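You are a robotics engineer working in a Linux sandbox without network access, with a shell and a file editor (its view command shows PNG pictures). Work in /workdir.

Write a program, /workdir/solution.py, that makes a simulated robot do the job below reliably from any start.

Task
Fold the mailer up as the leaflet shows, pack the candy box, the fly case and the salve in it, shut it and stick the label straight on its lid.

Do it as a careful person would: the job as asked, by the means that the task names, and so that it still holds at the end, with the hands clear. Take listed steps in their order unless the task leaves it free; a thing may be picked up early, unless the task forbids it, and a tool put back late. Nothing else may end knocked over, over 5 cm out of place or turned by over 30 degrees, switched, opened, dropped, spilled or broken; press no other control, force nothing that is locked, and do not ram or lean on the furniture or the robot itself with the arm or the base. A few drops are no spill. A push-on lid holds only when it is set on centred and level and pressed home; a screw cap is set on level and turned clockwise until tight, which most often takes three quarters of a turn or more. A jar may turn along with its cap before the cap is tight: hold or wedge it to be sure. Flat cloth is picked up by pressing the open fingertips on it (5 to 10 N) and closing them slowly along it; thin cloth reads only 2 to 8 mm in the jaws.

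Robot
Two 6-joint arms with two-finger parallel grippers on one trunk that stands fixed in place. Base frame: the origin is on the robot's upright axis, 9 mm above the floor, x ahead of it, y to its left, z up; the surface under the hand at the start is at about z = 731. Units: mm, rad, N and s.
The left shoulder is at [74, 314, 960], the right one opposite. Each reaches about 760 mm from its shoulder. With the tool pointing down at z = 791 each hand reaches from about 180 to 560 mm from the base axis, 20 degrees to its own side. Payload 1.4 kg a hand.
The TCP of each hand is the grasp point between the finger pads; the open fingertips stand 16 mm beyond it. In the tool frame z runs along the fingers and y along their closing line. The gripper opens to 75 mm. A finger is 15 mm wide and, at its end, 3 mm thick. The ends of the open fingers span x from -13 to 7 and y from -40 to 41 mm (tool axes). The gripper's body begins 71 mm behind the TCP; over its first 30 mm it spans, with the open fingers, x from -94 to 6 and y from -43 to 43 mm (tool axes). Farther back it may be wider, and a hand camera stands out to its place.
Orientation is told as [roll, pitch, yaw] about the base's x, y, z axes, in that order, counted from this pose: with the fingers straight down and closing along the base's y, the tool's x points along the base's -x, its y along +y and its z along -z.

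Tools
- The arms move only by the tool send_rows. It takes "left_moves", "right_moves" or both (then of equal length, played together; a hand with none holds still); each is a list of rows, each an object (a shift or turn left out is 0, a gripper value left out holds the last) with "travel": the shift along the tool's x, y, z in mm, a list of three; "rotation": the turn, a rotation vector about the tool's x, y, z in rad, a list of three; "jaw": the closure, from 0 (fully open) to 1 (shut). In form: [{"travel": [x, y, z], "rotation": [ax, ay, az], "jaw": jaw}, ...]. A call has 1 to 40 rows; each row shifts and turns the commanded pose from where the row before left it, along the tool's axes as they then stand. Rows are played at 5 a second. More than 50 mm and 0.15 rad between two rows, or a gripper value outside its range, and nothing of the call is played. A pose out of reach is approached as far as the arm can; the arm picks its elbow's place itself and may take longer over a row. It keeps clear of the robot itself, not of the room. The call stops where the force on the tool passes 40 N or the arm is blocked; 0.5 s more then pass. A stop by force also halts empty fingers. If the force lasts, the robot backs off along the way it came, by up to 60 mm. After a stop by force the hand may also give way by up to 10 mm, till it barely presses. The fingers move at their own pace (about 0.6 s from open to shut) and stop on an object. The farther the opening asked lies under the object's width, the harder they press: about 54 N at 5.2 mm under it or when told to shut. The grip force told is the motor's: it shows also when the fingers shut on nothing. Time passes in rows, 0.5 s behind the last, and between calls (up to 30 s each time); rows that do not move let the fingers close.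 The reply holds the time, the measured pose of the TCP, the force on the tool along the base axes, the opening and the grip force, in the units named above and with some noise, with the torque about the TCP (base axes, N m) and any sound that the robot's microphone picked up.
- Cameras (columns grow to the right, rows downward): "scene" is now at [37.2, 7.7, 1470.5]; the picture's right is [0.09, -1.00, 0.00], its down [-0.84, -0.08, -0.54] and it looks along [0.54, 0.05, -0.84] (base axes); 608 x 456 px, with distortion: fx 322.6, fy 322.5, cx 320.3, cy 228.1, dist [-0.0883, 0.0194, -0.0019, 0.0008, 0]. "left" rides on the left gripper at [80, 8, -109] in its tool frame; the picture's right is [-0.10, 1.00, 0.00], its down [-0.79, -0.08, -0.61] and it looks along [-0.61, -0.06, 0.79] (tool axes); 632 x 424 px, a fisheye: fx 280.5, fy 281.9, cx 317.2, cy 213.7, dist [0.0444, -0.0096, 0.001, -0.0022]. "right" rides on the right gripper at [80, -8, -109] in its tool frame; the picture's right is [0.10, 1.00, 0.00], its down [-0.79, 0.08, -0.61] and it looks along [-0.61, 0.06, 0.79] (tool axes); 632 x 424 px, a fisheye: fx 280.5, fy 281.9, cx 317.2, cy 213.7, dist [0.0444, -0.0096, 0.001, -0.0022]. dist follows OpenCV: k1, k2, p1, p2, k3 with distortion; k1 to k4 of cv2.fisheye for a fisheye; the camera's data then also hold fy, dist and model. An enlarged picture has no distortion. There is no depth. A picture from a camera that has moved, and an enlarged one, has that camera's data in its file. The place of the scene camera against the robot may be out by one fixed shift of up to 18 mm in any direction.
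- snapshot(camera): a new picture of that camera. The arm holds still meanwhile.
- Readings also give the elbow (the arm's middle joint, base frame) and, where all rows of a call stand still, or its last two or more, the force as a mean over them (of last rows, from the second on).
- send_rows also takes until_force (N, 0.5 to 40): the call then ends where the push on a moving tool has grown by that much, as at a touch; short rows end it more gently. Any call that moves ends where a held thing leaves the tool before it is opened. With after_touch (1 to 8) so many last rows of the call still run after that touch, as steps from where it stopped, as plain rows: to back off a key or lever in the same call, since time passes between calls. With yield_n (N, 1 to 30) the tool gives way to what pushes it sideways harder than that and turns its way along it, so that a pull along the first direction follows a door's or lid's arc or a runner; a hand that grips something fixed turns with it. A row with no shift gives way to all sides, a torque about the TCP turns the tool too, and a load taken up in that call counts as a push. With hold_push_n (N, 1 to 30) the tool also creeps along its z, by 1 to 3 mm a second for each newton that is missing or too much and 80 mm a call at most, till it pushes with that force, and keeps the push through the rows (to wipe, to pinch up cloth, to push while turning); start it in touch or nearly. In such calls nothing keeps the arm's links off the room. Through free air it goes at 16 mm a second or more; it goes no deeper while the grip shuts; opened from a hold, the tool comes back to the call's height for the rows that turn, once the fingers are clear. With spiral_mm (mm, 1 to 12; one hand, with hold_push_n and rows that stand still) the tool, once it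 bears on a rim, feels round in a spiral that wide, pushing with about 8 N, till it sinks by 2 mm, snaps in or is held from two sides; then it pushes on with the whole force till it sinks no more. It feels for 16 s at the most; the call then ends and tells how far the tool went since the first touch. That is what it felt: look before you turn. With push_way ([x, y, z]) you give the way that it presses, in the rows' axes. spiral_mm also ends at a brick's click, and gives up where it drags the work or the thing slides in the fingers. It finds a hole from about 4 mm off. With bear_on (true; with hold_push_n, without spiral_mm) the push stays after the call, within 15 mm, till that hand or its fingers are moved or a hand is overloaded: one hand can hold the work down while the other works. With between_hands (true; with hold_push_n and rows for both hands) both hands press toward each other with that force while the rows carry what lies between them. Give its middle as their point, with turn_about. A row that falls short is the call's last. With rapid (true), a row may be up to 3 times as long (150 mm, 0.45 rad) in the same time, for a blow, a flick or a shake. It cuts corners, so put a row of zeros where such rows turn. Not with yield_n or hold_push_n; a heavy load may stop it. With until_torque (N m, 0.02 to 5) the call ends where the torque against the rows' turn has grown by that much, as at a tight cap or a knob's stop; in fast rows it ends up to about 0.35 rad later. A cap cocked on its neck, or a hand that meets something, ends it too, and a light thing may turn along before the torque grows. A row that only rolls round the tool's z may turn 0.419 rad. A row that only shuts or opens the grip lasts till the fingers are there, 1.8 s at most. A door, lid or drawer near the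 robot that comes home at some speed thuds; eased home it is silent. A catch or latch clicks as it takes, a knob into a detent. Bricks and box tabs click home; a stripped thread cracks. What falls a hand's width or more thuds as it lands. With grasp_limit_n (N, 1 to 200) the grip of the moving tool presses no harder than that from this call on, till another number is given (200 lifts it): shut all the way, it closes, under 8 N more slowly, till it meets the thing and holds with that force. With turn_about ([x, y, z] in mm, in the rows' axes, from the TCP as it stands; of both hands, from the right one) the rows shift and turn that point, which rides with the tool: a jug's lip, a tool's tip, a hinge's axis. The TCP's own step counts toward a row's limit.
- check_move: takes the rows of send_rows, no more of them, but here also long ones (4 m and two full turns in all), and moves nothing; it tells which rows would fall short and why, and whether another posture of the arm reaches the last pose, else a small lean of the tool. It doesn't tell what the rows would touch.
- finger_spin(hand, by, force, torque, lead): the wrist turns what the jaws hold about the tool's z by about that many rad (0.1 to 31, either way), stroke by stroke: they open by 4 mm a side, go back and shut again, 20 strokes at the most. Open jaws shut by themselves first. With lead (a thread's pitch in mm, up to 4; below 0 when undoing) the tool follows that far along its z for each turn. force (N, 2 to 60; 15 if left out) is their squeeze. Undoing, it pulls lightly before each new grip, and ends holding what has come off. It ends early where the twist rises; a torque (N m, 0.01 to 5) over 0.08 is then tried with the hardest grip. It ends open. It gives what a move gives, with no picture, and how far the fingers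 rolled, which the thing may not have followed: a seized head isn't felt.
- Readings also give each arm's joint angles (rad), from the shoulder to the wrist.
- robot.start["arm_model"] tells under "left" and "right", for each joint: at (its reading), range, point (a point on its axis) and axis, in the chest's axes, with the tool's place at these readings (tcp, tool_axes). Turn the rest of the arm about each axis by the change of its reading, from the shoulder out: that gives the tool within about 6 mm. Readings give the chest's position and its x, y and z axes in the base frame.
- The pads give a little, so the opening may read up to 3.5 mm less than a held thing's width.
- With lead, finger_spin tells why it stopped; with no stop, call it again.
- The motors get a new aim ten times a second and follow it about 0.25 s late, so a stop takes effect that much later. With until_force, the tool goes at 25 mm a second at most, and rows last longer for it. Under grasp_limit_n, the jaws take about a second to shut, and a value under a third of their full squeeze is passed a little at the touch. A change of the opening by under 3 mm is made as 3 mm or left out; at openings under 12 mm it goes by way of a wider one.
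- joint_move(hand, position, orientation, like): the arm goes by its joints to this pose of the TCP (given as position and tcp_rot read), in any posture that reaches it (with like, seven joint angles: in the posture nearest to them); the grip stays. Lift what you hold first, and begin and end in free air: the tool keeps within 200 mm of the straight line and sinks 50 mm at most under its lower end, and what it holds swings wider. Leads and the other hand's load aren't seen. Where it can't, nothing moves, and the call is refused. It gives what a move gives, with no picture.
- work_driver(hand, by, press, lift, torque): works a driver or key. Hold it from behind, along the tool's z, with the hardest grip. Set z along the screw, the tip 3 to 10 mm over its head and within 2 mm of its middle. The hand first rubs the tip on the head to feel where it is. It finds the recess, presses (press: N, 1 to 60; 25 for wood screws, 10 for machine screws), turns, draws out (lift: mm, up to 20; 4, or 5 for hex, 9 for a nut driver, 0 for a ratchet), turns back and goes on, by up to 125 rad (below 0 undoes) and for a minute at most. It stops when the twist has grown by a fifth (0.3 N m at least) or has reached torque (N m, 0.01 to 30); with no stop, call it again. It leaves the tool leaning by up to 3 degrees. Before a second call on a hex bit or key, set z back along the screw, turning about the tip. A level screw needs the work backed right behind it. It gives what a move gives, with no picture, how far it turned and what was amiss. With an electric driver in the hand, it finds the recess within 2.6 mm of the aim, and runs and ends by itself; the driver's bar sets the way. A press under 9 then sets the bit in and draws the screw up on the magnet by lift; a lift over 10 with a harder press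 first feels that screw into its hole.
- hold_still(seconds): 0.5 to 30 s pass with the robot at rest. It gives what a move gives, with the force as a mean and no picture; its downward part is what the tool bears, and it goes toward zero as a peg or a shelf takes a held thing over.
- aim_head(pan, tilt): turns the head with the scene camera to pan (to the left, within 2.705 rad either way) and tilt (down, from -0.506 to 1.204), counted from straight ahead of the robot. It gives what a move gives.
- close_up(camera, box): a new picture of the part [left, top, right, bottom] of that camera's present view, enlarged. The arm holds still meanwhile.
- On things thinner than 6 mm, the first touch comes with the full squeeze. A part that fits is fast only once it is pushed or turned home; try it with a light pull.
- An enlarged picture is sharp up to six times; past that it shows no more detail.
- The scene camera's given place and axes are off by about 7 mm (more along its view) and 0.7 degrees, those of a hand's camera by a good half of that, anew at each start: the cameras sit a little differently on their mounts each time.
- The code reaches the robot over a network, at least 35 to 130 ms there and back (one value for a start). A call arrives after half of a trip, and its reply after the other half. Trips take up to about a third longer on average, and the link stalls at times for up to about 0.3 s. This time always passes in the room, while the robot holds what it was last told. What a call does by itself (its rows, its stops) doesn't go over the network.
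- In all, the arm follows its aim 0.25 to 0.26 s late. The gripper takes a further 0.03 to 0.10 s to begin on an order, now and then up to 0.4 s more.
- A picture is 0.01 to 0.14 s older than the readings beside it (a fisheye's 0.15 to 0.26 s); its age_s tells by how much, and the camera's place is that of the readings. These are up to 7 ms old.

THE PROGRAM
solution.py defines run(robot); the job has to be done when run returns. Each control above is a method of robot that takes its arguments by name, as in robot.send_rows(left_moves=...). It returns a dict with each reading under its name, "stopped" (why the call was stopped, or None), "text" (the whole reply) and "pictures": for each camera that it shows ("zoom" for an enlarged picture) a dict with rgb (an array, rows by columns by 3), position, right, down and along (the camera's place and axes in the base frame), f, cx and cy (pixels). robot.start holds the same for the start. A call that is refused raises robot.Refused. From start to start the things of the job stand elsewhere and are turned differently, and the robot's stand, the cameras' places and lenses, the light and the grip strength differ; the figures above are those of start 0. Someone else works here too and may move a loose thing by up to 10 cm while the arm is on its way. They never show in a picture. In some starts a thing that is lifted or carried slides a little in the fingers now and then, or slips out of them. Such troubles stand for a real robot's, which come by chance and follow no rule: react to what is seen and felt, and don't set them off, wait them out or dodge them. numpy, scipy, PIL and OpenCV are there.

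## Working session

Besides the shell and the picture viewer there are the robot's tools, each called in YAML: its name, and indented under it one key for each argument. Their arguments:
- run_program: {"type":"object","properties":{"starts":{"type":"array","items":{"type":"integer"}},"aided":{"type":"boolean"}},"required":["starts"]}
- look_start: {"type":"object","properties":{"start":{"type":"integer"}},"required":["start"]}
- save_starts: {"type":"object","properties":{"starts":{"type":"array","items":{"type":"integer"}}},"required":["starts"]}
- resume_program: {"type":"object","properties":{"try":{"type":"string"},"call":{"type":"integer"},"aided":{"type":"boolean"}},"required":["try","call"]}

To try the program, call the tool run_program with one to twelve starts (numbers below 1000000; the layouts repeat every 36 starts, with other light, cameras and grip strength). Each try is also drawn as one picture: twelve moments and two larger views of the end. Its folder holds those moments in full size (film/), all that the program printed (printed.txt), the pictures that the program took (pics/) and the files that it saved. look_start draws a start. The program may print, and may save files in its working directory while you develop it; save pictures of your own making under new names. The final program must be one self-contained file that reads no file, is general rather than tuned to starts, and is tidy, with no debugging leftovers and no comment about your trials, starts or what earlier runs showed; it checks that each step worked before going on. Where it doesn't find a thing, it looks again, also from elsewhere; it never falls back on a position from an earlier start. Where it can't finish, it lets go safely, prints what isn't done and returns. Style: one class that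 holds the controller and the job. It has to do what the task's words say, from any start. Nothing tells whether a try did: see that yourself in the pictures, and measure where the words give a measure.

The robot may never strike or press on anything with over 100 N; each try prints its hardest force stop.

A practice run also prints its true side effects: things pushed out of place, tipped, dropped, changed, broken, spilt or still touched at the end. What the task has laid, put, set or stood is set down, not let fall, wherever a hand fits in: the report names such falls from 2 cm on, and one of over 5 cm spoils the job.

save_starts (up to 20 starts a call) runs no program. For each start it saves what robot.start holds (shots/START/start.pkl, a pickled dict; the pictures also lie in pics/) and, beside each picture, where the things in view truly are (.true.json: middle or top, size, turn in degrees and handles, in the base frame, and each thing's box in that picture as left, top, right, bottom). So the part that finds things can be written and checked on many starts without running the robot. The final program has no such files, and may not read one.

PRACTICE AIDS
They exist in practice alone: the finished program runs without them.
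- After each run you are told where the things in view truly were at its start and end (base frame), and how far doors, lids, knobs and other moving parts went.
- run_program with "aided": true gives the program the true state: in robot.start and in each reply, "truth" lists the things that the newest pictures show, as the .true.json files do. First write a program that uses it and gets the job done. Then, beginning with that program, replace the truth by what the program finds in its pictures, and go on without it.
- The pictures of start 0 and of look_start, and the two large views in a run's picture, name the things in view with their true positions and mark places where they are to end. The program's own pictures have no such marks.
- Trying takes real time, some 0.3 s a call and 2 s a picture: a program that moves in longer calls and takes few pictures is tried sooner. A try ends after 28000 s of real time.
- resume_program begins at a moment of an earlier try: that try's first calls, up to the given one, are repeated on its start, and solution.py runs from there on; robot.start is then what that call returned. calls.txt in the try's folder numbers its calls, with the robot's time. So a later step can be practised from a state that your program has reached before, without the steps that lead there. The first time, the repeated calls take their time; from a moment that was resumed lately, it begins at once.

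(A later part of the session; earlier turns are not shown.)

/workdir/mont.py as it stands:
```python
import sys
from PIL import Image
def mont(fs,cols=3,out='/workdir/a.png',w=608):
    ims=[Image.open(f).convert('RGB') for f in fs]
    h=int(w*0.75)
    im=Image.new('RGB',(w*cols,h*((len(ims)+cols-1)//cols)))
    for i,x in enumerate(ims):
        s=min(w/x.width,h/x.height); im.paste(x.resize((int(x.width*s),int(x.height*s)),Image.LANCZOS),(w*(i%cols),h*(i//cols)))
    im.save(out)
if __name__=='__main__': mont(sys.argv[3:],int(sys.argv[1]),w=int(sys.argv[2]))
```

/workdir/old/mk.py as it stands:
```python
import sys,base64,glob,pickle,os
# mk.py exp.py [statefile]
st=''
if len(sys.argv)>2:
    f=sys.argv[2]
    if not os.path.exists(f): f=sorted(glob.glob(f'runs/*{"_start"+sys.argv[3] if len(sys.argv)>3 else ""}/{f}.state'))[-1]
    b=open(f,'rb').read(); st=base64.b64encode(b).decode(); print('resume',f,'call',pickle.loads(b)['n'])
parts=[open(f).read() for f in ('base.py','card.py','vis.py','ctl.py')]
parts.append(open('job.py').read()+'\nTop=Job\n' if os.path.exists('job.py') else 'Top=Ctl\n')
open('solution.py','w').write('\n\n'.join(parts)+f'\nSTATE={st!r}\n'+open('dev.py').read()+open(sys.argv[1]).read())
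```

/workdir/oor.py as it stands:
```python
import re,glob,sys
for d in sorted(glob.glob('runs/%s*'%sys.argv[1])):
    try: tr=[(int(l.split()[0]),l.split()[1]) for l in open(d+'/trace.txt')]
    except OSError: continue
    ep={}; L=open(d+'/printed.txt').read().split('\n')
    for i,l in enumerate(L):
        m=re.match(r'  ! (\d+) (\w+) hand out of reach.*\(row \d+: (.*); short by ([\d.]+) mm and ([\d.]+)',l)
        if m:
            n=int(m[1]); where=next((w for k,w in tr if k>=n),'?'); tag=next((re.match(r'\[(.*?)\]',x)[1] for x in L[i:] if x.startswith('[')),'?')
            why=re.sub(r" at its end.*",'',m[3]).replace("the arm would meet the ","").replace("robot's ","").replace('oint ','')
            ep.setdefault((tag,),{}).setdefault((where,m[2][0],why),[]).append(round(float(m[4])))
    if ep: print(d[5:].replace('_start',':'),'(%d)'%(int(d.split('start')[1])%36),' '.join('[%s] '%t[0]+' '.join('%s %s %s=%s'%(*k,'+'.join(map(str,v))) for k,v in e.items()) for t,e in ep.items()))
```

```bash
cd /workdir && cat c2.py && sed -n 1,90p c3.py && cat card.py
```

```text
    # Seeing

    def look(self, point, radius):
        """An enlarged picture of the head's camera round a point; pic["T"] maps the world into it."""
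        P = put(self.scene["T"], point)
        u, v = project(self.scene, P)
        half = max(radius * self.scene["f"] / P[2], 38)
        height, width = self.scene["rgb"].shape[:2]
        box = np.clip([u - half * 4 / 3, v - half, u + half * 4 / 3, v + half], 0, [width, height] * 2)
        pic = dict(self.robot.close_up(camera="scene", box=[int(b) for b in box])["pictures"]["zoom"])
        pic["T"] = inv(self.level @ camera_frame(pic))
        return pic

    def overview(self):
        self.scene = dict(self.robot.snapshot(camera="scene")["pictures"]["scene"])
        self.scene["T"] = inv(self.level @ camera_frame(self.scene))
        return self.scene

    def find_blank(self):
        """Find the flat blank. As it lies level, it also tells how the head's camera really sits."""
        self.move({h: [frame([240, self.goal[h][1, 3], 1000], DOWN), PARK[h]] for h in HANDS}, 220)
        self.anchor()
        for pan, tilt in ((0.08, 1.05), (0.3, 0.9), (-0.2, 0.9)):
            self.state = self.robot.aim_head(pan=pan, tilt=tilt)
            T = self.overview()["T"]
            rough = inv(T) @ match_outline(self.scene, T @ frame([420, 0, 741]), range(0, 360, 5), 300)
            pic = self.look(put(rough, [50, 0, 0]), 240)
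            T, good, _ = fit_outline(pic, pic["T"] @ rough)
            if good > 100:
                box = inv(pic["T"]) @ T
                self.box = frame(box[:3, 3], turn(UP, heading(box)))
                self.level = self.box @ inv(box)
                self.scene["T"] = self.scene["T"] @ inv(self.level)
                return
        raise RuntimeError("the flat mailer is not to be seen")

    def find_room(self):
        self.table = find_table(self.overview(), put(self.box, MIDDLE))
        self.leaflet = find_leaflet(self.scene, self.table)

    def survey(self, expected):
        """Measure where the mailer is and how its panels stand; expected holds the folds that should have changed."""
        spreads = {name: max(abs(angle - self.folds[name]) + 30, 45) for name, angle in expected.items()}
        flat = {name: 0.0 for name, angle in self.folds.items() if abs(angle) < 8}
        spreads = {"base": 0, **dict.fromkeys(flat, 2), **dict.fromkeys(self.locked, 0.5), **spreads}
        spreads = np.array([spreads.get(name, 20.0) for name in NAMES])
        # The step may also have changed nothing, but that takes more evidence.
        guesses = {(0, *{**self.folds, **flat, **change}.values(), 0, 0): doubt
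                   for change, doubt in (({}, 8), (expected, 0))}
        # While the back wall is low, the lid's weight may tip the base up.
        backs = self.folds["back"], expected.get("back", 0)
        tips = range(0, 29, 4) if backs[0] < 33 and max(backs) > 5 else [0]
        for shift, swing, enough in ((40, 12, 0.7), (150, 50, 0.7), (260, 60, 0.55)):
            pic = self.look(put(self.box, (25, 0, 50)), shift + (90 if "right top" in self.locked else 145))
            T = pic["T"] @ self.box
            fits = [(doubt, *fit_shape(pic, T @ across(51.5, -tip), np.array(guess), spreads, shift, swing))
                    for tip in tips for guess, doubt in guesses.items()]
            shape, found = max(fits, key=lambda fit: fit[1] - fit[0])[2:]
            if found > enough:
                self.box = self.work = self.box @ frame([*shape[-2:], 0], turn(UP, shape[0]))
                self.folds = dict(zip(NAMES[1:], shape[1:-2]))
                return
        raise RuntimeError("the mailer is not to be seen as it should be")

    def calibrate(self, hand):
        """Find the arm's errors from views of the flat blank through the hand's own camera."""
        arm, views, pics, lags = self.arm[hand], [], [], []
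        self.work = frame(put(self.box, MIDDLE))
        for tilt, place in VIEWS:
            goal = self.pose(hand, place, tilt, (0, 0, 0))
            back = unit((arm["point"][0] - goal[:3, 3]) * [1, 1, 0])
            goals = (frame(nearer * back) @ goal for nearer in (0, 40, -40, 80, -80, 120, -120, 160, -160))
            goal = next((g for g in goals if self.room(hand, g) > 15 and self.reaches(hand, [g])), None)
            if goal is None:
                continue
            with suppress(RuntimeError):
                self.move({hand: goal}, 220, rest=1)
            if self.adrift:
                self.withdraw()
                self.anchor()
                continue
            lags.append(self.lag[hand] + (self.q[hand] - self.motors(hand)) * self.way[hand])
            pic = dict(self.robot.snapshot(camera=hand)["pictures"][hand])
            pic["mount"] = inv(self.reading(hand)) @ camera_frame(pic)
            pics.append(pic)
            rough = match_outline(pic, inv(camera_frame(pic)) @ self.box, range(-9, 10, 3), 60)
            T, good, found = fit_outline(pic, rough)
            if good > 70 and good > 0.85 * found:
                views.append((self.motors(hand), self.box @ inv(T)))
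        self.withdraw()
        if len(views) < 5:
            return False
        self.lag[hand] = np.median(lags, 0)
        mount = between(pics[0]["mount"], pics[-1]["mount"], 0.5)
        tips = find_fingertips(pics, put(inv(mount), FINGERTIPS))

        def miss(x):
            e = x.reshape(5, 6) * ERROR_SPREAD
            K = mount @ small(e[4])
            out = [x * 0.6, (project(pics[0], put(inv(K), FINGERTIPS)) - tips).ravel() * 1.5]
            for q, C in views:
                E = K @ inv(C) @ true_tool(arm, q, error=e)
                out += [E[:3, 3], rotvec(E) * 200]
            return np.concatenate(out)
        fit = least_squares(miss, np.zeros(30), loss="soft_l1", f_scale=1.5, max_nfev=25)
        arm["error"] = fit.x.reshape(5, 6) * ERROR_SPREAD
        arm["mount"] = mount @ small(arm["error"][4])
        self.goal[hand] = true_tool(arm, self.q[hand])
        before = self.box
        self.survey({})
        self.note(hand, 'cal', len(views), fit.fun[30:34], '%.2f' % fit.fun[34:].std(), '%.1f' % apart(before, self.box))
        return fit.fun[34:].std() < 2 and apart(before, self.box) < 4

    def recentre(self):
        """Shift the world, which the head's camera has set, to where the two arms have it."""
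        point = self.box[:3, 3]
        shift = frame(point - np.mean([put(small(arm["error"][0]), point) for arm in self.arm.values()], 0))
        self.note('recentre', shift[:3, 3], self.truth.get('mailer', {}).get('centre', point) - point)
        self.level, self.box = shift @ self.level, shift @ self.box
        self.W = shift @ self.__dict__.get('W', shift)  # DEV
        for h in HANDS:
            self.arm[h]["error"][0, :3] += shift[:3, 3]
            self.goal[h] = shift @ self.goal[h]

    def hand_view(self, hand):
        pic = dict(self.robot.snapshot(camera=hand)["pictures"][hand])
        pic["T"] = inv(self.tool(hand) @ self.arm[hand]["mount"])
        return pic

    def patch_near(self, pic, name, point, half, lift=0.0, slack=14):
        plane = frame([*point[:2], self.box[2, 3] + PATCHES[name][1] + lift])
        return find_patch(pic, name, plane, (half, half), slack)

    def find(self, name):
        """Where a thing lies: as the head sees it, or else as a hand does from several places above the table."""
        hand = "right" if name == "label" else "left"
        middle = put(inv(self.table), self.leaflet[:3, 3])[1] + (-430 if name == "label" else 70)
        area = self.table @ frame([200, middle, PATCHES[name][1]]), (260, 260 if name == "label" else 400)
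        rough = find_patch(self.overview(), name, *area, 20)
        found = None if rough is None else self.patch_near(self.look(rough[:3, 3], 80), name, rough[:3, 3], 80)
        for x, y in ((230, 400), (330, 500), (380, 280), (330, 100)):
            if found is not None:
                break
            self.move({hand: frame([x, SIDE[hand] * y, 1000], DOWN)}, 220, {hand: 75}, rest=1)
            found = find_patch(self.hand_view(hand), name, *area)
        if found is None:
            raise RuntimeError(f"the {name} is not to be seen")
        return found

    def inset(self, points):
        """How far these points lie inside the table, which reaches at least as far back as the leaflet."""
        x = put(inv(self.table), points)[..., 0]
        return np.minimum(x, put(inv(self.table) @ self.leaflet, (130, 0, 0))[0] - x)

    def obstacles(self, robot=True, mailer=True):
        """The blocks that the arms keep clear of: each one's frame, half sizes and height."""
        blocks = []
        if robot:
            blocks += [(frame([0, 0, 875]), (160, 450), 0)]
            blocks += [(frame(arm["point"][0] * [1, 1, 0]), (50, 50), 1060) for arm in self.arm.values()]
        if self.leaflet is not None:
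            blocks += [(self.leaflet @ frame([65, 210, 0]), (65 - top / 5, 210), top + 60) for top in (0, 60, 120, 190)]
        if self.feeder is not None:
            blocks += [(self.feeder @ frame([34, 0, 0]), (72, 60), 3)]
        if mailer and self.packing:
            lid = self.box @ frame([54, 0, 0])
            blocks += [(self.box, (55, 95), 60), (lid, (4, 130), 160), (lid, (4, 80), 212)]
        return blocks

    def clearance(self, balls, **which):
        gaps = []
        for T, halves, top in self.obstacles(**which):
            P = put(inv(T), balls[..., :3])
            P[..., :2] = np.abs(P[..., :2])
            beyond = P - (*halves, top)
            gaps.append(np.linalg.norm(np.maximum(beyond, 0), axis=-1) + np.minimum(beyond.max(-1), 0) - balls[..., 3])
        return np.min(gaps, (0, -1))

    def room(self, hand, pose):
        """How far the arm, fingertips aside, clears the obstacles at this pose; below zero where it falls short."""
        q, miss = self.solve(hand, pose, ELBOW_UP)
        balls = arm_balls(self.arm[hand], q)
        balls = balls[np.linalg.norm(balls[:, :3] - pose[:3, 3], axis=1) > 35]
        return -50 - miss if miss > 1 else self.clearance(balls)

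    # Folding the body

    def achieve(self, panel, least, expected, step, *arguments, tries=5):
        """Repeat a step, with a fresh look after each go, until a panel stands at this angle at least."""
        while self.angle(panel) < least:
            if not tries:
                raise RuntimeError(f"the mailer's {panel} stays at {self.angle(panel):.0f} degrees")
            tries -= 1
            self.attempt(expected, step, *arguments)

    def attempt(self, expected, step, *arguments):
        """Do a step, clear the hands and see what has come of it; expected holds the folds that it is to change."""
        self.work = self.box
        try:
            step(*arguments)
            self.withdraw()
        except RuntimeError:
            self.let_go()
        self.anchor()
        self.survey(expected)

    def angle(self, panel):
        """A panel's fold; for an inner wall, the sum of the two folds above the outer wall."""
        return self.folds[panel] + (self.folds[panel.replace("inner", "top")] if "inner" in panel else 0)

    def on_inner(self, hand, r, off=0.0):
        outer = self.folds[hand + " outer"]
        return rolled(outer, outer + self.angle(hand + " inner"), r, off)

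    def raise_inner(self, hand):
        """Lift a side's flat inner wall by rubbing up along its edge, then fold it over so that it stays upright."""
        hinge, length = 151.3, 62.2
        if self.folds["back"] > 50:
            self.hold(OTHER[hand])
        else:
            self.press(OTHER[hand], 0, 0, (60, 40, 5))
        self.go(hand, (-25, 220, 120), speed=220, jaw=0)
        if self.angle(hand + " inner") < 20:
            edge, angles = hinge + length, [10, 22, 36, 50]
            self.go(hand, [(-25, edge + 5, 25), (-25, edge + 4.5, 6)], tip=FLAT_END, speed=80)
            self.go(hand, (-25, edge + 3.5, -0.5), tip=FLAT_END, speed=20, push=(0, 0, -1))
            self.go(hand, (-25, edge, -0.5), tip=FLAT_END, speed=6, push=(0, -7, 0))
            path = [(-25, *polar(hinge, a, length, 2)) for a in angles]
            push = [(0, *np.subtract(polar(0, a, -6.5, -min(2.5, a / 6)), (0, 1.5))) for a in angles]
            self.go(hand, path, np.outer(angles, (0, -0.2, 0)), FLAT_END, 50, push, rest=8)
            self.go(hand, [(-25, *polar(hinge, 50, length + d, 2)) for d in (0, 20)], (0, -10, 0), FLAT_END, 60)
        angles = steps(70, 130)
        path = [(hinge + length + 8, 25), (hinge + length + 5, 5)]
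        path += [(y, max(z - 16, 5)) for y, z in (polar(hinge, a, length, 3) for a in (20, 35, 50, 65))]
        path += [polar(hinge, a, length - 13, 3) for a in angles]
        push = [(0, 0, 0)] * 3 + [(0, -1.25, 0)] * 3 + [2.5 * turn([1, 0, 0], a)[:, 2] for a in angles]
        self.go(hand, [(-10, y, z) for y, z in path], (0, 0, 24), FLAT_END, 70, push, rest=17)
        self.go(hand, (-25, 190, 100), (0, 0, 24))

    def crease_wall(self, end):
        """Pin the front (-1) or back (1) wall and tip the base up by the raised inner wall, to start that crease."""
        grip = self.on_inner("left", 34) + (-17, -2, 0)
        pin, leans, most = ((80, 40, 5), (-8, -15, -22, -29), 55) if end < 0 else ((90, 40, 10), (50, 43, 36, 29), 48)

        def place(a):
            return put(across(51.5 * end, -a), grip)

        def tilt(a):
            return 0, 0, first - end * a

        def ease(ahead):
            tipped = self.pose("left", place(most) + (25 * end, 0, 0), (0, 0, ahead - end * most))
            return min(20, self.room("left", self.pose("left", grip, (0, 0, ahead))), self.room("left", tipped))
        first = max(leans, key=ease)
        self.note('first', first, round(ease(first)))
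        self.press("right", 72 * end, 0, pin)
        self.come("left", [grip + (-10, 20, 90), grip], tilt(0), jaw=55)
        self.go("left", grip, tilt(0), jaw=0, rest=3)
        self.sweep("left", place, steps(0, most, 8), tilt, 4, 60, 15)
        self.go("left", place(0.45 * most), tilt(0.45 * most), speed=60)
        self.go("right", [(72 * end, 0, 4), (55 * end, 10, 70)], pin, speed=60)
        self.go("left", [grip + 10 * UP, grip], [tilt(8), tilt(0)], speed=60)
        self.go("left", grip, tilt(0), jaw=50, rest=1)

    def bend_front(self):
        """Fold the front wall far over, so that it springs back to upright."""
        def wall(a):
            (x1, z1), (x2, z2), t = polar(51.5, a, 57.5, 8), polar(51.5, a, 44, 5), np.clip((a - 55) / 25, 0, 1)
            return (1 - t) * np.array([-x1, 62, max(z1 - 12, 9)]) + t * np.array([-x2, 62, z2])

        def way(a):
            return turn([0, 1, 0], max(a, 55))[:, 2]
        tilt = (90, 25, 15)
        self.press("left", 28, 0, (25, 25, 8))
# The blank's model

def across(x, angle):
    """The fold about a crease that runs across the mailer at x."""
    return about([x, 0, 0], [0, -np.sign(x), 0], angle)


def alongside(y, angle):
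    """The fold about a crease that runs along the mailer at y."""
    return about([0, y, 0], [np.sign(y), 0, 0], angle)


def both_halves(half):
    return half + [(x, -y) for x, y in half[::-1] if y]


# The blank's panels in its own frame (x toward the lid, y to the left): parent, fold, crease and outline.
PANELS = {
    "base": (None, None, 0, both_halves([(-51.5, 93.3), (51.5, 93.3)])),
    "front": ("base", across, -51.5,
              both_halves([(-98.5, 0), (-100.5, 6.5), (-104.5, 10), (-109, 11.3), (-109, 90), (-51.5, 90)])),
    "back": ("base", across, 51.5, both_halves([(51.5, 90), (109.6, 90)])),
    "lid": ("back", across, 109.6, both_halves([(109.6, 82.2), (209.1, 82.2)])),
    "tuck": ("lid", across, 209.1,
             both_halves([(209.1, 76.7), (241, 76.7), (248.5, 75.2), (255, 71), (259.3, 64.5), (260.8, 56.7)])),
}
SIDE_PANELS = {
    "front ear": ("front", 90, [(-107, 90), (-105.5, 113), (-91.5, 136.5), (-58.5, 136.5), (-55, 133), (-55, 90)]),
    "back ear": ("back", 90, [(55, 90), (55, 133), (58.5, 136.5), (91.5, 136.5), (105.5, 113), (107, 90)]),
    "wing": ("lid", 82.2,
             [(111.5, 82.2), (116, 94.5), (124, 106), (133, 115), (146, 125), (156, 130), (185.5, 130), (202, 82.2)]),
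    "outer": ("base", 93.3, [(-52.5, 93.3), (-52.5, 151.3), (52.5, 151.3), (52.5, 93.3)]),
    "top": ("{} outer", 151.3, [(-48.5, 151.3), (-48.5, 158.2), (48.5, 158.2), (48.5, 151.3)]),
    "inner": ("{} top", 158.2, [(-48.5, 158.2), (-45, 213.5), (45, 213.5), (48.5, 158.2)]),
}
PANELS.update({f"{side} {name}": (parent.format(side), alongside, s * crease, [(x, s * y) for x, y in outline[::s]])
               for side, s in SIDE.items() for name, (parent, crease, outline) in SIDE_PANELS.items()})
OUTLINE = np.array(both_halves([
    (-98.5, 0), (-100.5, 6.5), (-104.5, 10), (-109, 11.3), (-109, 90), (-107, 92), (-105.5, 113), (-91.5, 136.5),
    (-58.5, 136.5), (-55, 133), (-52.5, 135), (-52.5, 151.3), (-48.5, 152), (-45, 213.5), (45, 213.5), (48.5, 152),
    (52.5, 151.3), (52.5, 135), (55, 133), (58.5, 136.5), (91.5, 136.5), (105.5, 113), (107, 92), (111.5, 82.2),
    (116, 94.5), (124, 106), (133, 115), (146, 125), (156, 130), (185.5, 130), (202, 82.2), (209.1, 82.2),
    (209.5, 76.7), (241, 76.7), (248.5, 75.2), (255, 71), (259.3, 64.5), (260.8, 56.7)]))
```

```bash
cd /workdir && cat mk.py && cat e.py && ls runs/108_start737 | tail -40 && ls runs/108_start737/pics | tail -60 && python3 oor.py 108 | tail -30
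```

```text
import sys,base64,glob,pickle,os,zlib
# mk.py [exp.py] [run call] | mk.py final
FILES='base card vis track things c1 c2 c3 c4'.split()
src=''.join(open(f+'.py').read()+('' if f[0]=='c' and f!='card' else '\n\n') for f in FILES)
st=[]
if sys.argv[1:]==['final']: open('solution.py','w').write(''.join(l for l in src.splitlines(True) if 'self.note(' not in l and '# DEV' not in l)); sys.exit()
for r,c in zip(sys.argv[2::2],sys.argv[3::2]):
    f=glob.glob('runs/%s/%03d_*.state'%(r,int(c)))[0]
    st+=[base64.b64encode(zlib.compress(open(f,'rb').read())).decode()]; print('resume',f)
open('solution.py','w').write(src+open('dev.py').read()+(open(sys.argv[1]).read() if len(sys.argv)>1 else '')+f'\nSTATE={st!r}\n')
compile(open('solution.py').read(),'s','exec')
def exp(s):
    s.state=s.robot.start
    for n in (95,133,146):
        d=BOXES[n]; s.box=np.array(d)
        goal=s.best_place(FOR_BLANK)
        if n==95: spot=s.turning_spot(); print('spot',spot,'goal',goal[:3,3],'table',s.table[:3,3])
        goal=frame(spot,(s.box if n==95 else goal)[:3,:3])@inv(frame(MIDDLE))
        start = put(s.box, MIDDLE)
        shift, angle = put(goal, MIDDLE) - start, np.clip(heading(inv(s.box) @ goal), -45, 45)
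        places = [frame(t * shift) @ about(start, UP, t * angle) @ s.box for t in (0, 0.1, 0.4, 0.7, 1)]
        s.work = frame(start + shift / 2 + 1.5 * UP); print(n,start,shift,angle)
        h='right'
        for way in np.stack([put(inv(s.work) @ T, SPOTS) for T in places], 1) * [1, SIDE[h], 1]:
            if way[:,1].mean()<0: continue
            out=[]
            for tilt in SLIDE_TILTS+[(10,10,-15),(50,20,-15),(50,0,0),(90,0,-10),(0,0,-25)]:
                room=min(s.room(h, s.pose(h, p, tilt)) for p in way[::2])
                aims = np.vstack([way[0], way[1:] + 35 * unit(np.diff(way, axis=0) + 1e-6)]) - 12 * UP
                out.append('%d%s'%(room,'-+'[room>-25 and s.reaches(h, [s.pose(h, p, tilt) for p in (way[0] + 110 * UP, *aims)]) or 0]))
            print('  ',put(s.work,way[[0,-1]]*[1,-1,1])[:,:2].round().ravel(),'y',round(way[:,1].min()),round(way[:,1].mean()),*out)
BOXES= {95: [[-0.9131442429399387, 0.407636592549842, 0.0, 403.12722062304147], [-0.4076365925498421, -0.9131442429399387, 0.0, 58.01070915919466], [0.0, 0.0, 1.0, 726.3128085580647], [0.0, 0.0, 0.0, 1.0]], 133: [[-0.12235772045814113, 0.9924860645088609, 0.0, 346.4755479011602], [-0.9924860645088609, -0.12235772045814121, 0.0, 65.1131834587655], [0.0, 0.0, 1.0, 726.3128085580647], [0.0, 0.0, 0.0, 1.0]], 146: [[0.27042784811126935, 0.9627402448043334, 0.0, 309.5784016337553], [-0.9627402448043333, 0.2704278481112694, 0.0, 59.67903703785349], [0.0, 0.0, 1.0, 726.3128085580647], [0.0, 0.0, 0.0, 1.0]]}
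v_681_pack_c.pkl
v_681_pack_c.png
v_687_hand_l.pkl
v_687_hand_l.png
v_697_mid.pkl
v_697_mid.png
v_705_pack_s.pkl
v_705_pack_s.png
v_711_hand_l.pkl
v_711_hand_l.png
v_719_mid.pkl
v_719_mid.png
v_729_pack_f.pkl
v_729_pack_f.png
v_755_fold_wing_l.pkl
v_755_fold_wing_l.png
v_780_fold_wing_r.pkl
v_780_fold_wing_r.png
v_794_fold_tuck.pkl
v_794_fold_tuck.png
v_816_shut_lid.pkl
v_816_shut_lid.png
v_835_fold_tuck.pkl
v_835_fold_tuck.png
v_858_shut_lid.pkl
v_858_shut_lid.png
v_860_hand_l.pkl
v_860_hand_l.png
v_880_fold_tuck.pkl
v_880_fold_tuck.png
v_902_shut_lid.pkl
v_902_shut_lid.png
v_904_hand_l.pkl
v_904_hand_l.png
v_924_fold_tuck.pkl
v_924_fold_tuck.png
v_948_shut_lid.pkl
v_948_shut_lid.png
v_950_hand_l.pkl
v_950_hand_l.png
713_zoom.json
713_zoom.png
714_scene.json
714_scene.png
715_zoom.json
715_zoom.png
718_left.json
718_left.png
728_zoom.json
728_zoom.png
736_zoom.json
736_zoom.png
737_zoom.json
737_zoom.png
738_scene.json
738_scene.png
739_zoom.json
739_zoom.png
742_left.json
742_left.png
752_zoom.json
752_zoom.png
760_zoom.json
760_zoom.png
761_zoom.json
761_zoom.png
762_scene.json
762_scene.png
763_zoom.json
763_zoom.png
766_left.json
766_left.png
774_zoom.json
774_zoom.png
784_zoom.json
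784_zoom.png
785_zoom.json
785_zoom.png
811_zoom.json
811_zoom.png
836_zoom.json
836_zoom.png
851_zoom.json
851_zoom.png
873_zoom.json
873_zoom.png
893_zoom.json
893_zoom.png
917_zoom.json
917_zoom.png
919_left.json
919_left.png
939_zoom.json
939_zoom.png
962_zoom.json
962_zoom.png
964_left.json
964_left.png
985_zoom.json
985_zoom.png
108:1244 (20) [112 slide] rub:9 l body=4
108:1250 (26) [726 fold_wing_r] clamp:4 l body=17
108:1257 (33) [817 fold_wing_r] clamp:4 l body=14
108:1282 (22) [195 crease_wall_-] crease_wall:17 l j4=5
108:737 (17) [140 slide] withdraw:4 r j4=4 [628 seat_tab_r] withdraw:4 r j4=5
108:922 (22) [231 crease_wall_-] crease_wall:19 l body=13 [869 stick_label_-_4] stick_label:9 r body=14+21 stick_label:11 r body=5+9+9 stick_label:13 r body=6+6+7 stick_label:16 r body=6+5+6 let_go:4 r body=8+24+26 [919 stick_label_-_7] settle:9 r body=4 stick_label:13 r body=5
```

```bash
cd /workdir && cat dev.py | head -120
```

```text
import pickle, time, base64, traceback, zlib, sys
from PIL import Image
np.set_printoptions(precision=1,suppress=True,linewidth=200)
SHORT={'mailer front wall':'F','mailer back wall':'B','mailer lid':'lid','mailer tuck flap':'tuck'}
for _a,_b in (('left','L'),('right','R')):
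    SHORT.update({f'mailer {_a} front ear':_b+'fe',f'mailer {_a} back ear':_b+'be',f'mailer {_a} outer wall':_b+'o',f'mailer {_a} wall top':_b+'t',f'mailer {_a} inner wall':_b+'i',f'mailer {_a} lid wing':_b+'w'})
LONG={'F':'front','B':'back','lid':'lid','tuck':'tuck',**{a+k:b+' '+v for a,b in (('L','left'),('R','right')) for k,v in dict(fe='front ear',be='back ear',w='wing',o='outer',t='top',i='inner').items()}}
class Quit(Exception): pass
class Count:
    def __init__(s,robot,n): s.r=robot; s.n=n; s.start=s.last=robot.start; s.Refused=robot.Refused
    def __getattr__(s,k):
        def f(**kw):
            s.n+=1
            try: s.last=getattr(s.r,k)(**kw)
            except s.Refused as e: print('  REFUSED',s.n,k,str(e)[:200]); raise
            if s.last.get('stopped'): print('  STOP',s.n,[f.name+':%d'%f.lineno for f in traceback.extract_stack()[-6:-2]],s.last['stopped'][:120])
            for l in s.last.get('text','').split('\n') if k in('send_rows','hold_still','joint_move') else ():
                if not l.startswith(('left_','right_','left joints','right joints','clock','chest','head','stopped','truth','stops so')): print('  !',s.n,l[:200])
            return s.last
        return f
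class Dev(Packer):
    def note(s,*a): print('  #',*a)
    def save(s,name):
        d={k:v for k,v in s.__dict__.items() if k not in('robot','pic')}
        d['state']={k:v for k,v in s.state.items() if k!='pictures'}
        d['scene']={k:v for k,v in s.scene.items() if k not in('green',)}; d['scene']['rgb']=np.zeros((456,608,0),np.uint8); d['n']=s.robot.n
        pickle.dump(d,open('%03d_%s.state'%(s.robot.n,name),'wb'))
    def look(s,*a):
        s.pic=Packer.look(s,*a); s.truth={t['name']:t for t in s.robot.last.get('truth',[])}; return s.pic
    def keep(s,tag,**more):
        p={k:v for k,v in s.pic.items() if k not in('green','rgb')}; name='v_%03d_%s'%(s.robot.n,tag)
        Image.fromarray(s.pic['rgb']).save(name+'.png'); pickle.dump(dict(pic=p,truth=s.truth,**more),open(name+'.pkl','wb'))
    def tell(s,est=True):
        old=s.__dict__.setdefault('told',{}); out=[]; m=s.truth.get('mailer')
        for k,v in SHORT.items():
            e=s.folds[LONG[v]]; t=s.truth[k]['now'] if k in s.truth else None
            if t is None:
                if est and abs(e-old.get(v+'e',0))>6: out.append('%s~%.0f'%(v,e)); old[v+'e']=e
            elif abs(t-old.get(v,0))>1.5 or (est and abs(e-t)>9): out.append('%s=%.0f'%(v,t)+est*('~%.0f'%e)); old[v]=t; old[v+'e']=e
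        if m:
            T=frame([*m['centre'][:2],0],turn(UP,m['yaw']+90))
            if not hasattr(s,'W'): s.W=s.box@inv(T)
            D=inv(s.W@T)@s.box; out.append('| err %.0f,%.0f,%.1f'%(*D[:2,3],heading(D))+(' tilt%.0f'%m['tilt'])*(m['tilt']>1))
        return ' '.join(out)+est*(' at %.0f,%.0f,%.0f'%(*s.box[:2,3],heading(s.box)))
    def survey(s,expected):
        before=dict(box=s.box,folds=dict(s.folds),expected=expected,locked=set(s.locked)); tag=s.__dict__.pop('tag','look') if sys._getframe(1).f_code.co_name!='pack' else 'mid'
        try: Packer.survey(s,expected)
        finally:
            s.keep(tag,before=before,box=s.box,folds=s.folds); print('[%d %s] %.0fs'%(s.robot.n,tag,s.robot.last.get('clock',s.state['clock'])),s.tell())
        s.save(tag)
        if tag in STOP_AT: raise Quit(tag)
    def attempt(s,expected,step,*a):
        s.tag=step.__name__+''.join('_'+str(x)[0] for x in a if not isinstance(x,np.ndarray)); Packer.attempt(s,expected,step,*a)
    def see(s,tag,r=130,at=(20,0,50)):
        s.look(put(s.box,at),r); s.keep(tag,box=s.box,work=s.work,tool=s.tool("right")); print('  <%d %s>'%(s.robot.n,tag),s.tell(False))
    def hand_view(s,h):
        s.pic=Packer.hand_view(s,h); s.keep('hand_'+h[0],tool=s.tool(h),feeder=s.feeder,box=s.box); return s.pic
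    def cam(s,h,tag):
        Image.fromarray(s.robot.snapshot(camera=h)['pictures'][h]['rgb']).save('v_%03d_%s.png'%(s.robot.n,tag))
    def rep(s,h,tag='',off=(0,0,16)):
        m=np.array([1,SIDE[h],1]); f=lambda v:','.join('%.0f'%x for x in v*m); t=put(inv(s.work)@s.tool(h),off)
        return ' '.join([tag+h[0].upper(),f(t),'e',f(t-put(inv(s.work)@s.goal[h],off)),'F',f(np.array(s.state[h+'_wrist_force'])),'w%.1f'%s.state[h+'_gripper_width']])
    def play(s,plan,*a,**k):
        Packer.play(s,plan,*a,**k)
        f=sys._getframe()
        while f.f_code.co_name in('play','move','go','come','sweep','bend','press','hold'): f=f.f_back
        t={t['name']:t for t in s.state.get('truth',[])}; old=s.__dict__.setdefault('told2',{}); new={v:t[k]['now'] for k,v in SHORT.items() if k in t}
        if 'mailer' in t: new.update(zip(('x','y','z','yaw','tilt'),(*t['mailer']['centre'],t['mailer']['yaw']+90,t['mailer']['tilt'])))
        new={k:v for k,v in new.items() if abs(v-old.get(k,0))>1.4}; old.update(new)
        open('trace.txt','a').write('%d %s:%d %s | %s\n'%(s.robot.n,f.f_code.co_name,f.f_lineno-f.f_code.co_firstlineno,'  '.join(s.rep(h) for h in plan),' '.join('%s=%.0f'%kv for kv in new.items())))
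STOP_AT=()
def run(robot):
    if STATE:
        j=Dev(Count(robot,0)) if 'arm_model' in robot.start else Dev.__new__(Dev)
        j.__dict__.update(min((pickle.loads(zlib.decompress(base64.b64decode(x))) for x in STATE),key=lambda d:abs(d['state']['clock']-robot.start['clock'])+np.abs(np.subtract(d['state']['left_position'],robot.start['left_position'])).sum())); j.robot=Count(robot,j.n)
    else: j=Dev(Count(robot,0))
    try: exp(j)
    except Exception as e: print('EXC',repr(e),[(f.name,f.lineno) for f in traceback.extract_tb(e.__traceback__)][1:])
    print(' '*3000)
def exp(j): j.do_job()
```

```bash
cd /workdir && awk '$1+0>=780 && $1+0<=816' runs/108_start737/trace.txt | cut -c1-230; ls runs/108_start737/*.state | tail -12; python3 mont.py 3 520 runs/108_start737/v_780_fold_wing_r.png runs/108_start737/v_794_fold_tuck.png runs/108_start737/v_816_shut_lid.png runs/108_start737/v_835_fold_tuck.png runs/108_start737/v_858_shut_lid.png runs/108_start737/v_860_hand_l.png
```

```text
781 fold_tuck:9 R 54,123,208 e -1,1,-1 F -4,-0,-1 w43.7 | lid=-1
782 fold_tuck:10 R 57,56,208 e 2,2,-0 F 0,1,2 w43.7 | 
783 settle:9 R 53,53,206 e -3,-1,-3 F 2,0,-1 w43.7 | 
784 settle:9 R 55,55,205 e -1,2,-4 F -4,-1,-1 w43.7 | 
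785 settle:9 R 55,53,207 e -1,-0,-2 F -1,1,-1 w43.7 | 
786 settle:9 R 55,53,208 e 0,-0,-1 F 3,-1,-1 w43.7 | 
787 fold_tuck:12 R 55,54,206 e -1,0,-3 F 0,1,0 w1.9 | 
788 fold_tuck:22 R 14,56,142 e 7,2,5 F 1,2,12 w2.2 | lid=31 tuck=107 x=431 y=45 z=758 tilt=23
789 fold_tuck:25 R -55,55,119 e -2,1,-12 F 2,1,4 w2.4 | lid=56 tuck=42 x=454 y=49 z=741 tilt=1
790 fold_tuck:26 R -30,52,159 e -2,-1,-3 F -1,0,1 w1.9 | lid=30 tuck=47 x=448 y=51 z=738
791 fold_tuck:27 R -30,52,161 e -1,-1,-1 F -0,-0,0 w30.0 | 
792 fold_tuck:28 R -30,120,161 e -3,-2,-2 F 1,-1,-2 w30.0 | 
793 withdraw:4 R -251,411,256 e 1,-2,-1 F -2,-2,-1 w30.0 | 
795 steer_tuck:14 R 21,172,153 e 1,2,3 F -6,0,-0 w0.0 | 
796 steer_tuck:14 R 74,110,93 e 2,2,1 F -9,1,0 w0.0 | 
797 steer_tuck:15 L -41,108,219 e -1,-2,-1 F -6,1,-2 w30.0 | 
798 fork:7 L -13,21,166 e -1,-0,-2 F -5,2,-1 w63.1  R 73,109,93 e 1,1,1 F -5,1,1 w0.0 | 
799 settle:9 L -12,21,167 e 0,-0,-1 F 3,-1,-0 w63.1 | 
800 fork:7 L -18,20,136 e -1,1,-3 F 0,-0,1 w63.1  R 73,109,92 e 1,1,0 F -5,1,-0 w0.0 | lid=35 tuck=49
801 fork:7 L -18,14,129 e 0,4,-3 F 4,-1,1 w53.3  R 73,109,93 e 1,1,1 F -5,1,1 w0.0 | lid=42 tuck=59
802 fork:7 L -29,6,113 e 3,3,-2 F 5,-3,0 w53.3  R 73,109,92 e 1,1,0 F -6,1,-0 w0.0 | lid=54 tuck=68
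803 steer_tuck:22 R 65,-6,39 e -3,2,-3 F -5,3,2 w0.0 | 
804 steer_tuck:23 R 63,-6,36 e 3,2,-6 F 7,-2,-1 w0.0 | B=91
805 fork:7 L -37,2,104 e -3,3,-3 F -2,-0,2 w50.4  R 66,-5,38 e 6,3,-4 F 4,1,1 w0.0 | lid=58 tuck=78
806 fork:7 L -34,1,100 e -2,4,-4 F 1,-1,1 w50.4  R 59,-9,40 e -1,-1,-2 F -4,2,1 w0.0 | lid=60 tuck=84 x=452 yaw=6
807 fork:7 L -36,1,94 e -5,6,-6 F -4,1,2 w50.4  R 64,-6,43 e 4,2,1 F 1,1,-0 w0.0 | lid=62 tuck=89 x=454 y=53
808 fork:7 L -37,0,87 e -5,5,-8 F -3,0,3 w50.2  R 68,-6,45 e 8,2,3 F 6,-0,-0 w0.0 | lid=66 tuck=92
809 fork:7 L -40,-2,74 e -2,5,-3 F -0,-1,3 w53.3  R 70,-7,49 e 10,1,7 F 9,-2,3 w0.0 | F=91 lid=74 tuck=89 x=456 yaw=4
810 steer_tuck:28 L -40,-6,71 e 3,4,-8 F -2,2,3 w44.4  R 75,15,74 e -0,-1,2 F -7,1,0 w0.0 | lid=81 tuck=59 x=460 y=50
811 steer_tuck:30 R 29,192,134 e -1,2,-6 F 6,1,-1 w0.0 | 
812 shut_lid:6 L -44,-13,68 e 5,-6,3 F -5,2,9 w44.2 | lid=86 tuck=47
814 shut_lid:8 L -90,191,151 e 2,-1,6 F 2,0,-0 w44.4 | x=455 yaw=2
815 withdraw:4 L -167,379,256 e 2,0,-1 F 0,-1,0 w44.4  R -281,410,258 e -0,-3,1 F -2,-0,-3 w0.0 | 
runs/108_start737/719_mid.state
runs/108_start737/729_pack_f.state
runs/108_start737/755_fold_wing_l.state
runs/108_start737/780_fold_wing_r.state
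runs/108_start737/794_fold_tuck.state
runs/108_start737/816_shut_lid.state
runs/108_start737/835_fold_tuck.state
runs/108_start737/858_shut_lid.state
runs/108_start737/880_fold_tuck.state
runs/108_start737/902_shut_lid.state
runs/108_start737/924_fold_tuck.state
runs/108_start737/948_shut_lid.state
```

View /workdir/a.png

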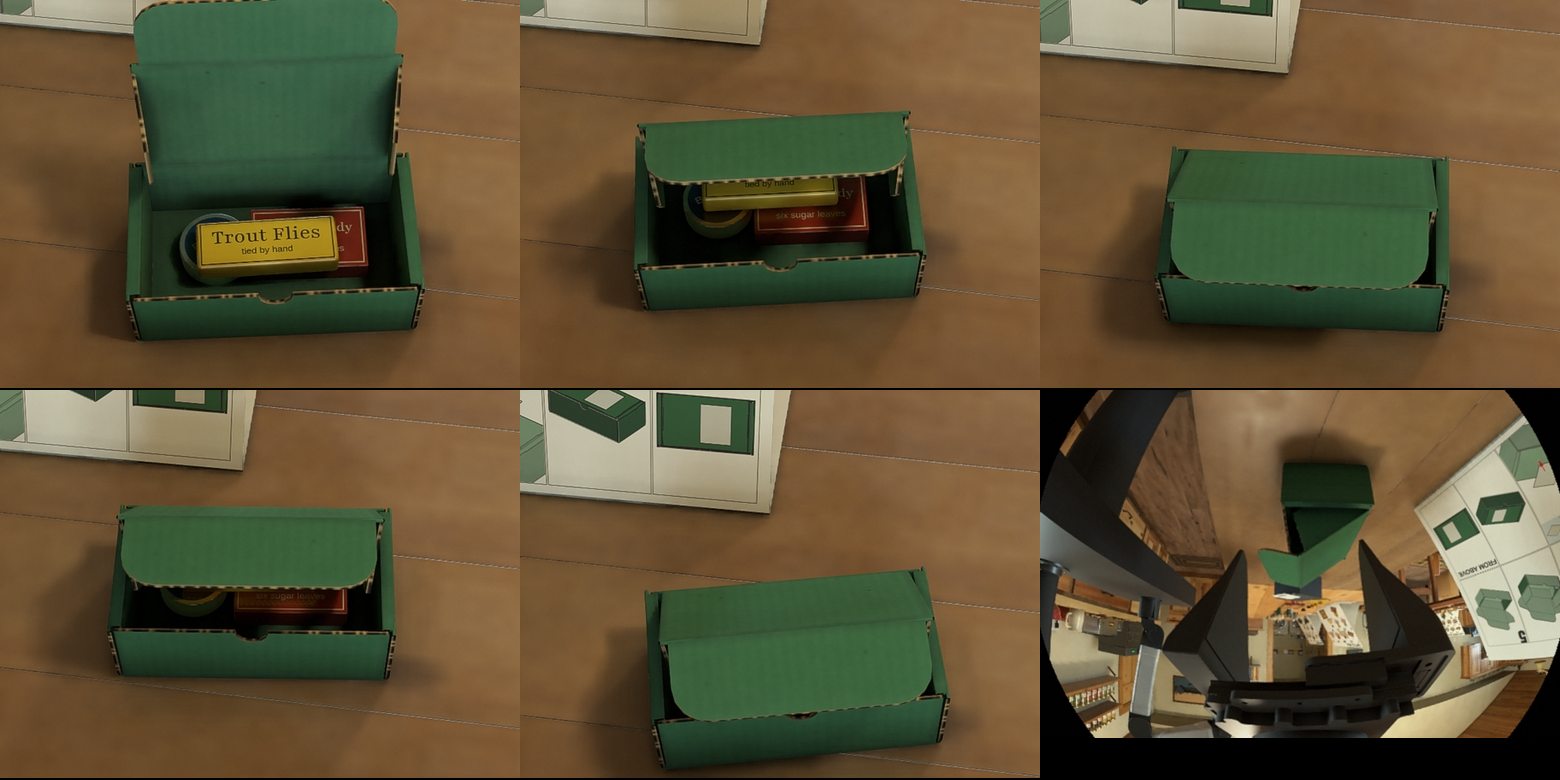

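```bash
cd /workdir && for d in runs/108_start*; do echo $d; grep -E "fold_tuck:(22|25|26) " $d/trace.txt | head -3 | cut -c1-170; grep -E "fold_tuck\]|shut_lid\]" $d/printed.txt | head -3| cut -c1-150; done
```

```text
runs/108_start1229
836 fold_tuck:22 R -2,51,139 e -9,-2,1 F -3,1,6 w2.1 | lid=8 tuck=108 x=449 y=49 yaw=11
837 fold_tuck:25 R -52,55,132 e 1,2,2 F 1,-1,-0 w2.2 | B=91 lid=32 tuck=72 x=446 y=45 yaw=8
838 fold_tuck:26 R -26,56,166 e 2,2,4 F -0,-0,1 w1.9 | lid=14 tuck=66
[842 fold_tuck] 1392s lid~17 tuck=60~56 | err 1,-1,0.2 at 441,46,7
[867 shut_lid] 1445s lid~94 tuck=88~81 | err 1,-1,0.2 at 437,49,2
runs/108_start1234
739 fold_tuck:22 R -1,51,138 e -8,-2,1 F -2,1,8 w2.4 | lid=8 tuck=107 x=438 yaw=10
740 fold_tuck:25 R -51,55,135 e 2,1,5 F 2,-0,5 w2.5 | B=91 lid=29 tuck=74 x=432 y=29 z=738 yaw=8
741 fold_tuck:26 R -27,53,166 e 1,-1,4 F 1,0,-1 w1.9 | lid=12 tuck=67 y=31
[745 fold_tuck] 1251s lid~16 tuck=59~55 | err 2,-1,-0.5 at 428,35,7
[769 shut_lid] 1302s lid~94 tuck~82 Lw=97~100 | err 2,-1,-0.1 at 429,36,3
runs/108_start1236
754 fold_tuck:22 R -2,55,139 e -8,1,1 F -1,1,6 w2.2 | lid=8 tuck=107 yaw=12
755 fold_tuck:25 R -54,53,133 e -1,-0,3 F 2,-1,0 w2.3 | lid=32 tuck=72 x=453 y=36 z=737 yaw=10
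756 fold_tuck:26 R -29,54,165 e -1,0,3 F -0,0,0 w2.0 | lid=14 tuck=65 x=451 z=735
[760 fold_tuck] 1336s lid~17 tuck=59~55 | err 2,-1,-0.2 at 431,34,9
[783 shut_lid] 1388s lid~93 tuck~82 Rfe=89~90 Rt=87~90 | err 2,-0,-0.6 at 427,30,2
runs/108_start1244
754 fold_tuck:22 R 1,53,144 e -5,-1,7 F -3,2,8 w2.3 | lid=7 tuck=107 x=422 yaw=5
755 fold_tuck:25 R -49,55,140 e 4,2,10 F 2,-1,2 w2.3 | lid=32 tuck=71 x=418 y=113 z=738 tilt=3
756 fold_tuck:26 R -28,54,165 e 0,1,3 F -2,1,0 w2.0 | lid=14 tuck=65 x=415 y=118 z=733 yaw=2 tilt=0
[760 fold_tuck] 1291s lid=13~18 tuck=59~55 Lt=80~90 | err 2,0,-0.4 at 417,120,2
[785 shut_lid] 1342s lid~94 tuck=88~111 Lt=80~90 | err 2,-0,-0.4 at 416,117,-2
runs/108_start1246
823 fold_tuck:22 R 1,52,139 e -6,-2,2 F -2,1,7 w2.2 | lid=9 tuck=108 x=444 y=68 yaw=9
824 fold_tuck:25 R -48,56,136 e 4,2,5 F 2,-0,1 w2.5 | B=91 lid=31 tuck=73 x=439 y=62 yaw=7
825 fold_tuck:26 R -23,54,167 e 5,1,5 F -2,1,0 w2.0 | lid=13 tuck=67 y=66
[829 fold_tuck] 1408s lid=12~17 tuck=60~57 | err 1,-0,-0.1 at 434,65,6
[852 shut_lid] 1459s lid~94 tuck=88~81 | err 0,0,-0.2 at 433,67,2
runs/108_start1250
741 fold_tuck:22 R -4,51,137 e -10,-2,-0 F -2,1,6 w2.3 | B=90 lid=10 tuck=106 x=429 yaw=5
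742 fold_tuck:25 R -46,55,141 e 7,2,11 F 2,-2,0 w2.3 | lid=24 tuck=82 x=420 y=121 z=750 yaw=2 tilt=3
743 fold_tuck:26 R -26,55,161 e 2,1,-1 F 1,-1,-0 w1.9 | lid=11 tuck=69 x=418 y=130 z=746 tilt=0
[747 fold_tuck] 1284s lid=8~13 tuck=59~55 Lt=79~90 Li=100~90 | err 2,1,-0.0 at 408,128,2
[772 shut_lid] 1335s lid=91~94 tuck=88~81 Lt=79~90 Li=100~90 | err 1,1,-0.2 at 408,126,-2
runs/108_start1251
767 fold_tuck:22 R -0,56,141 e -7,3,4 F -2,2,8 w2.4 | B=90 lid=8 tuck=106 yaw=11
768 fold_tuck:25 R -54,54,132 e -1,1,2 F 2,-2,1 w2.4 | B=91 lid=33 tuck=70 x=444 y=28 yaw=9
769 fold_tuck:26 R -27,56,163 e 1,3,1 F 0,0,1 w2.0 | lid=15 tuck=65 x=441
[773 fold_tuck] 1262s lid~18 tuck=59~54 Rfe=89~90 Rw=92~94 | err 1,-1,0.1 at 436,29,8
[798 shut_lid] 1314s lid~94 tuck~81 Rt=88~90 | err 1,-1,0.5 at 436,32,1
runs/108_start1252
851 fold_tuck:22 R -0,52,138 e -7,-1,0 F -2,2,5 w2.3 | lid=9 tuck=108 x=419 y=77 yaw=7
852 fold_tuck:25 R -44,57,140 e 9,4,10 F 2,-1,1 w2.3 | B=91 lid=22 tuck=84 x=410 y=68 yaw=2
853 fold_tuck:26 R -23,53,169 e 5,-1,7 F -2,2,0 w2.0 | lid=9 tuck=71 y=74
[857 fold_tuck] 1417s lid~12 tuck=60~56 | err 3,1,-0.2 at 413,79,1
[882 shut_lid] 1468s lid~95 tuck=88~81 | err 2,0,0.1 at 415,75,-6
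runs/108_start1257
825 fold_tuck:22 R 0,53,136 e -6,-1,-2 F -3,2,6 w2.2 | lid=9 tuck=107 x=431 y=103 yaw=9
826 fold_tuck:25 R -46,56,139 e 6,2,8 F 1,-0,2 w2.6 | lid=28 tuck=76 x=426 y=96 z=734 yaw=6
827 fold_tuck:26 R -25,54,167 e 4,0,5 F -1,1,1 w1.9 | lid=12 tuck=68 x=423 y=100 z=732
[831 fold_tuck] 1424s lid=11~16 tuck=59~55 | err 1,-0,-0.5 at 421,100,6
[852 shut_lid] 1475s lid=91~94 tuck=88~81 | err 0,-1,0.4 at 420,100,1
runs/108_start1282
770 fold_tuck:22 R -0,54,140 e -7,-0,3 F -2,2,7 w2.2 | lid=9 tuck=107 x=434 y=83 yaw=11
771 fold_tuck:25 R -50,56,136 e 3,2,6 F 3,-1,1 w2.6 | B=91 lid=32 tuck=72 x=430 y=76 z=744 yaw=8
772 fold_tuck:26 R -23,53,166 e 5,-0,4 F -1,1,0 w1.9 | lid=13 tuck=67 y=82 z=742
[776 fold_tuck] 1266s lid=12~17 tuck=59~56 | err 1,0,0.1 at 425,81,6
[800 shut_lid] 1315s lid~94 tuck=88~82 | err 1,1,0.3 at 423,83,2
runs/108_start737
788 fold_tuck:22 R 14,56,142 e 7,2,5 F 1,2,12 w2.2 | lid=31 tuck=107 x=431 y=45 z=758 tilt=23
789 fold_tuck:25 R -55,55,119 e -2,1,-12 F 2,1,4 w2.4 | lid=56 tuck=42 x=454 y=49 z=741 tilt=1
790 fold_tuck:26 R -30,52,159 e -2,-1,-3 F -1,0,1 w1.9 | lid=30 tuck=47 x=448 y=51 z=738
[794 fold_tuck] 1352s lid~34 tuck=47~44 Lw=98~79 Rw~81 | err 1,-1,-0.1 at 461,48,8
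[816 shut_lid] 1401s lid~55 tuck=48~73 Lw=98~75 | err 0,-0,-0.1 at 467,48,2
[835 fold_tuck] 1454s lid~41 tuck=47~60 Lw=98~81 | err 1,-1,-0.5 at 504,56,4
runs/108_start922
793 fold_tuck:22 R 2,53,141 e -5,-1,4 F -2,2,8 w2.4 | lid=9 tuck=107 x=435 y=84 yaw=10
794 fold_tuck:25 R -50,53,136 e 2,-0,6 F 2,-2,1 w2.7 | B=91 lid=32 tuck=71 x=431 y=79 z=734 yaw=7
795 fold_tuck:26 R -24,52,167 e 4,-2,5 F -0,-1,0 w2.1 | lid=14 tuck=66 x=429 y=84
[799 fold_tuck] 1309s lid=13~18 tuck=59~55 | err 1,-0,0.4 at 425,84,6
[822 shut_lid] 1359s lid~95 tuck=88~81 | err 1,0,0.2 at 425,84,2
```

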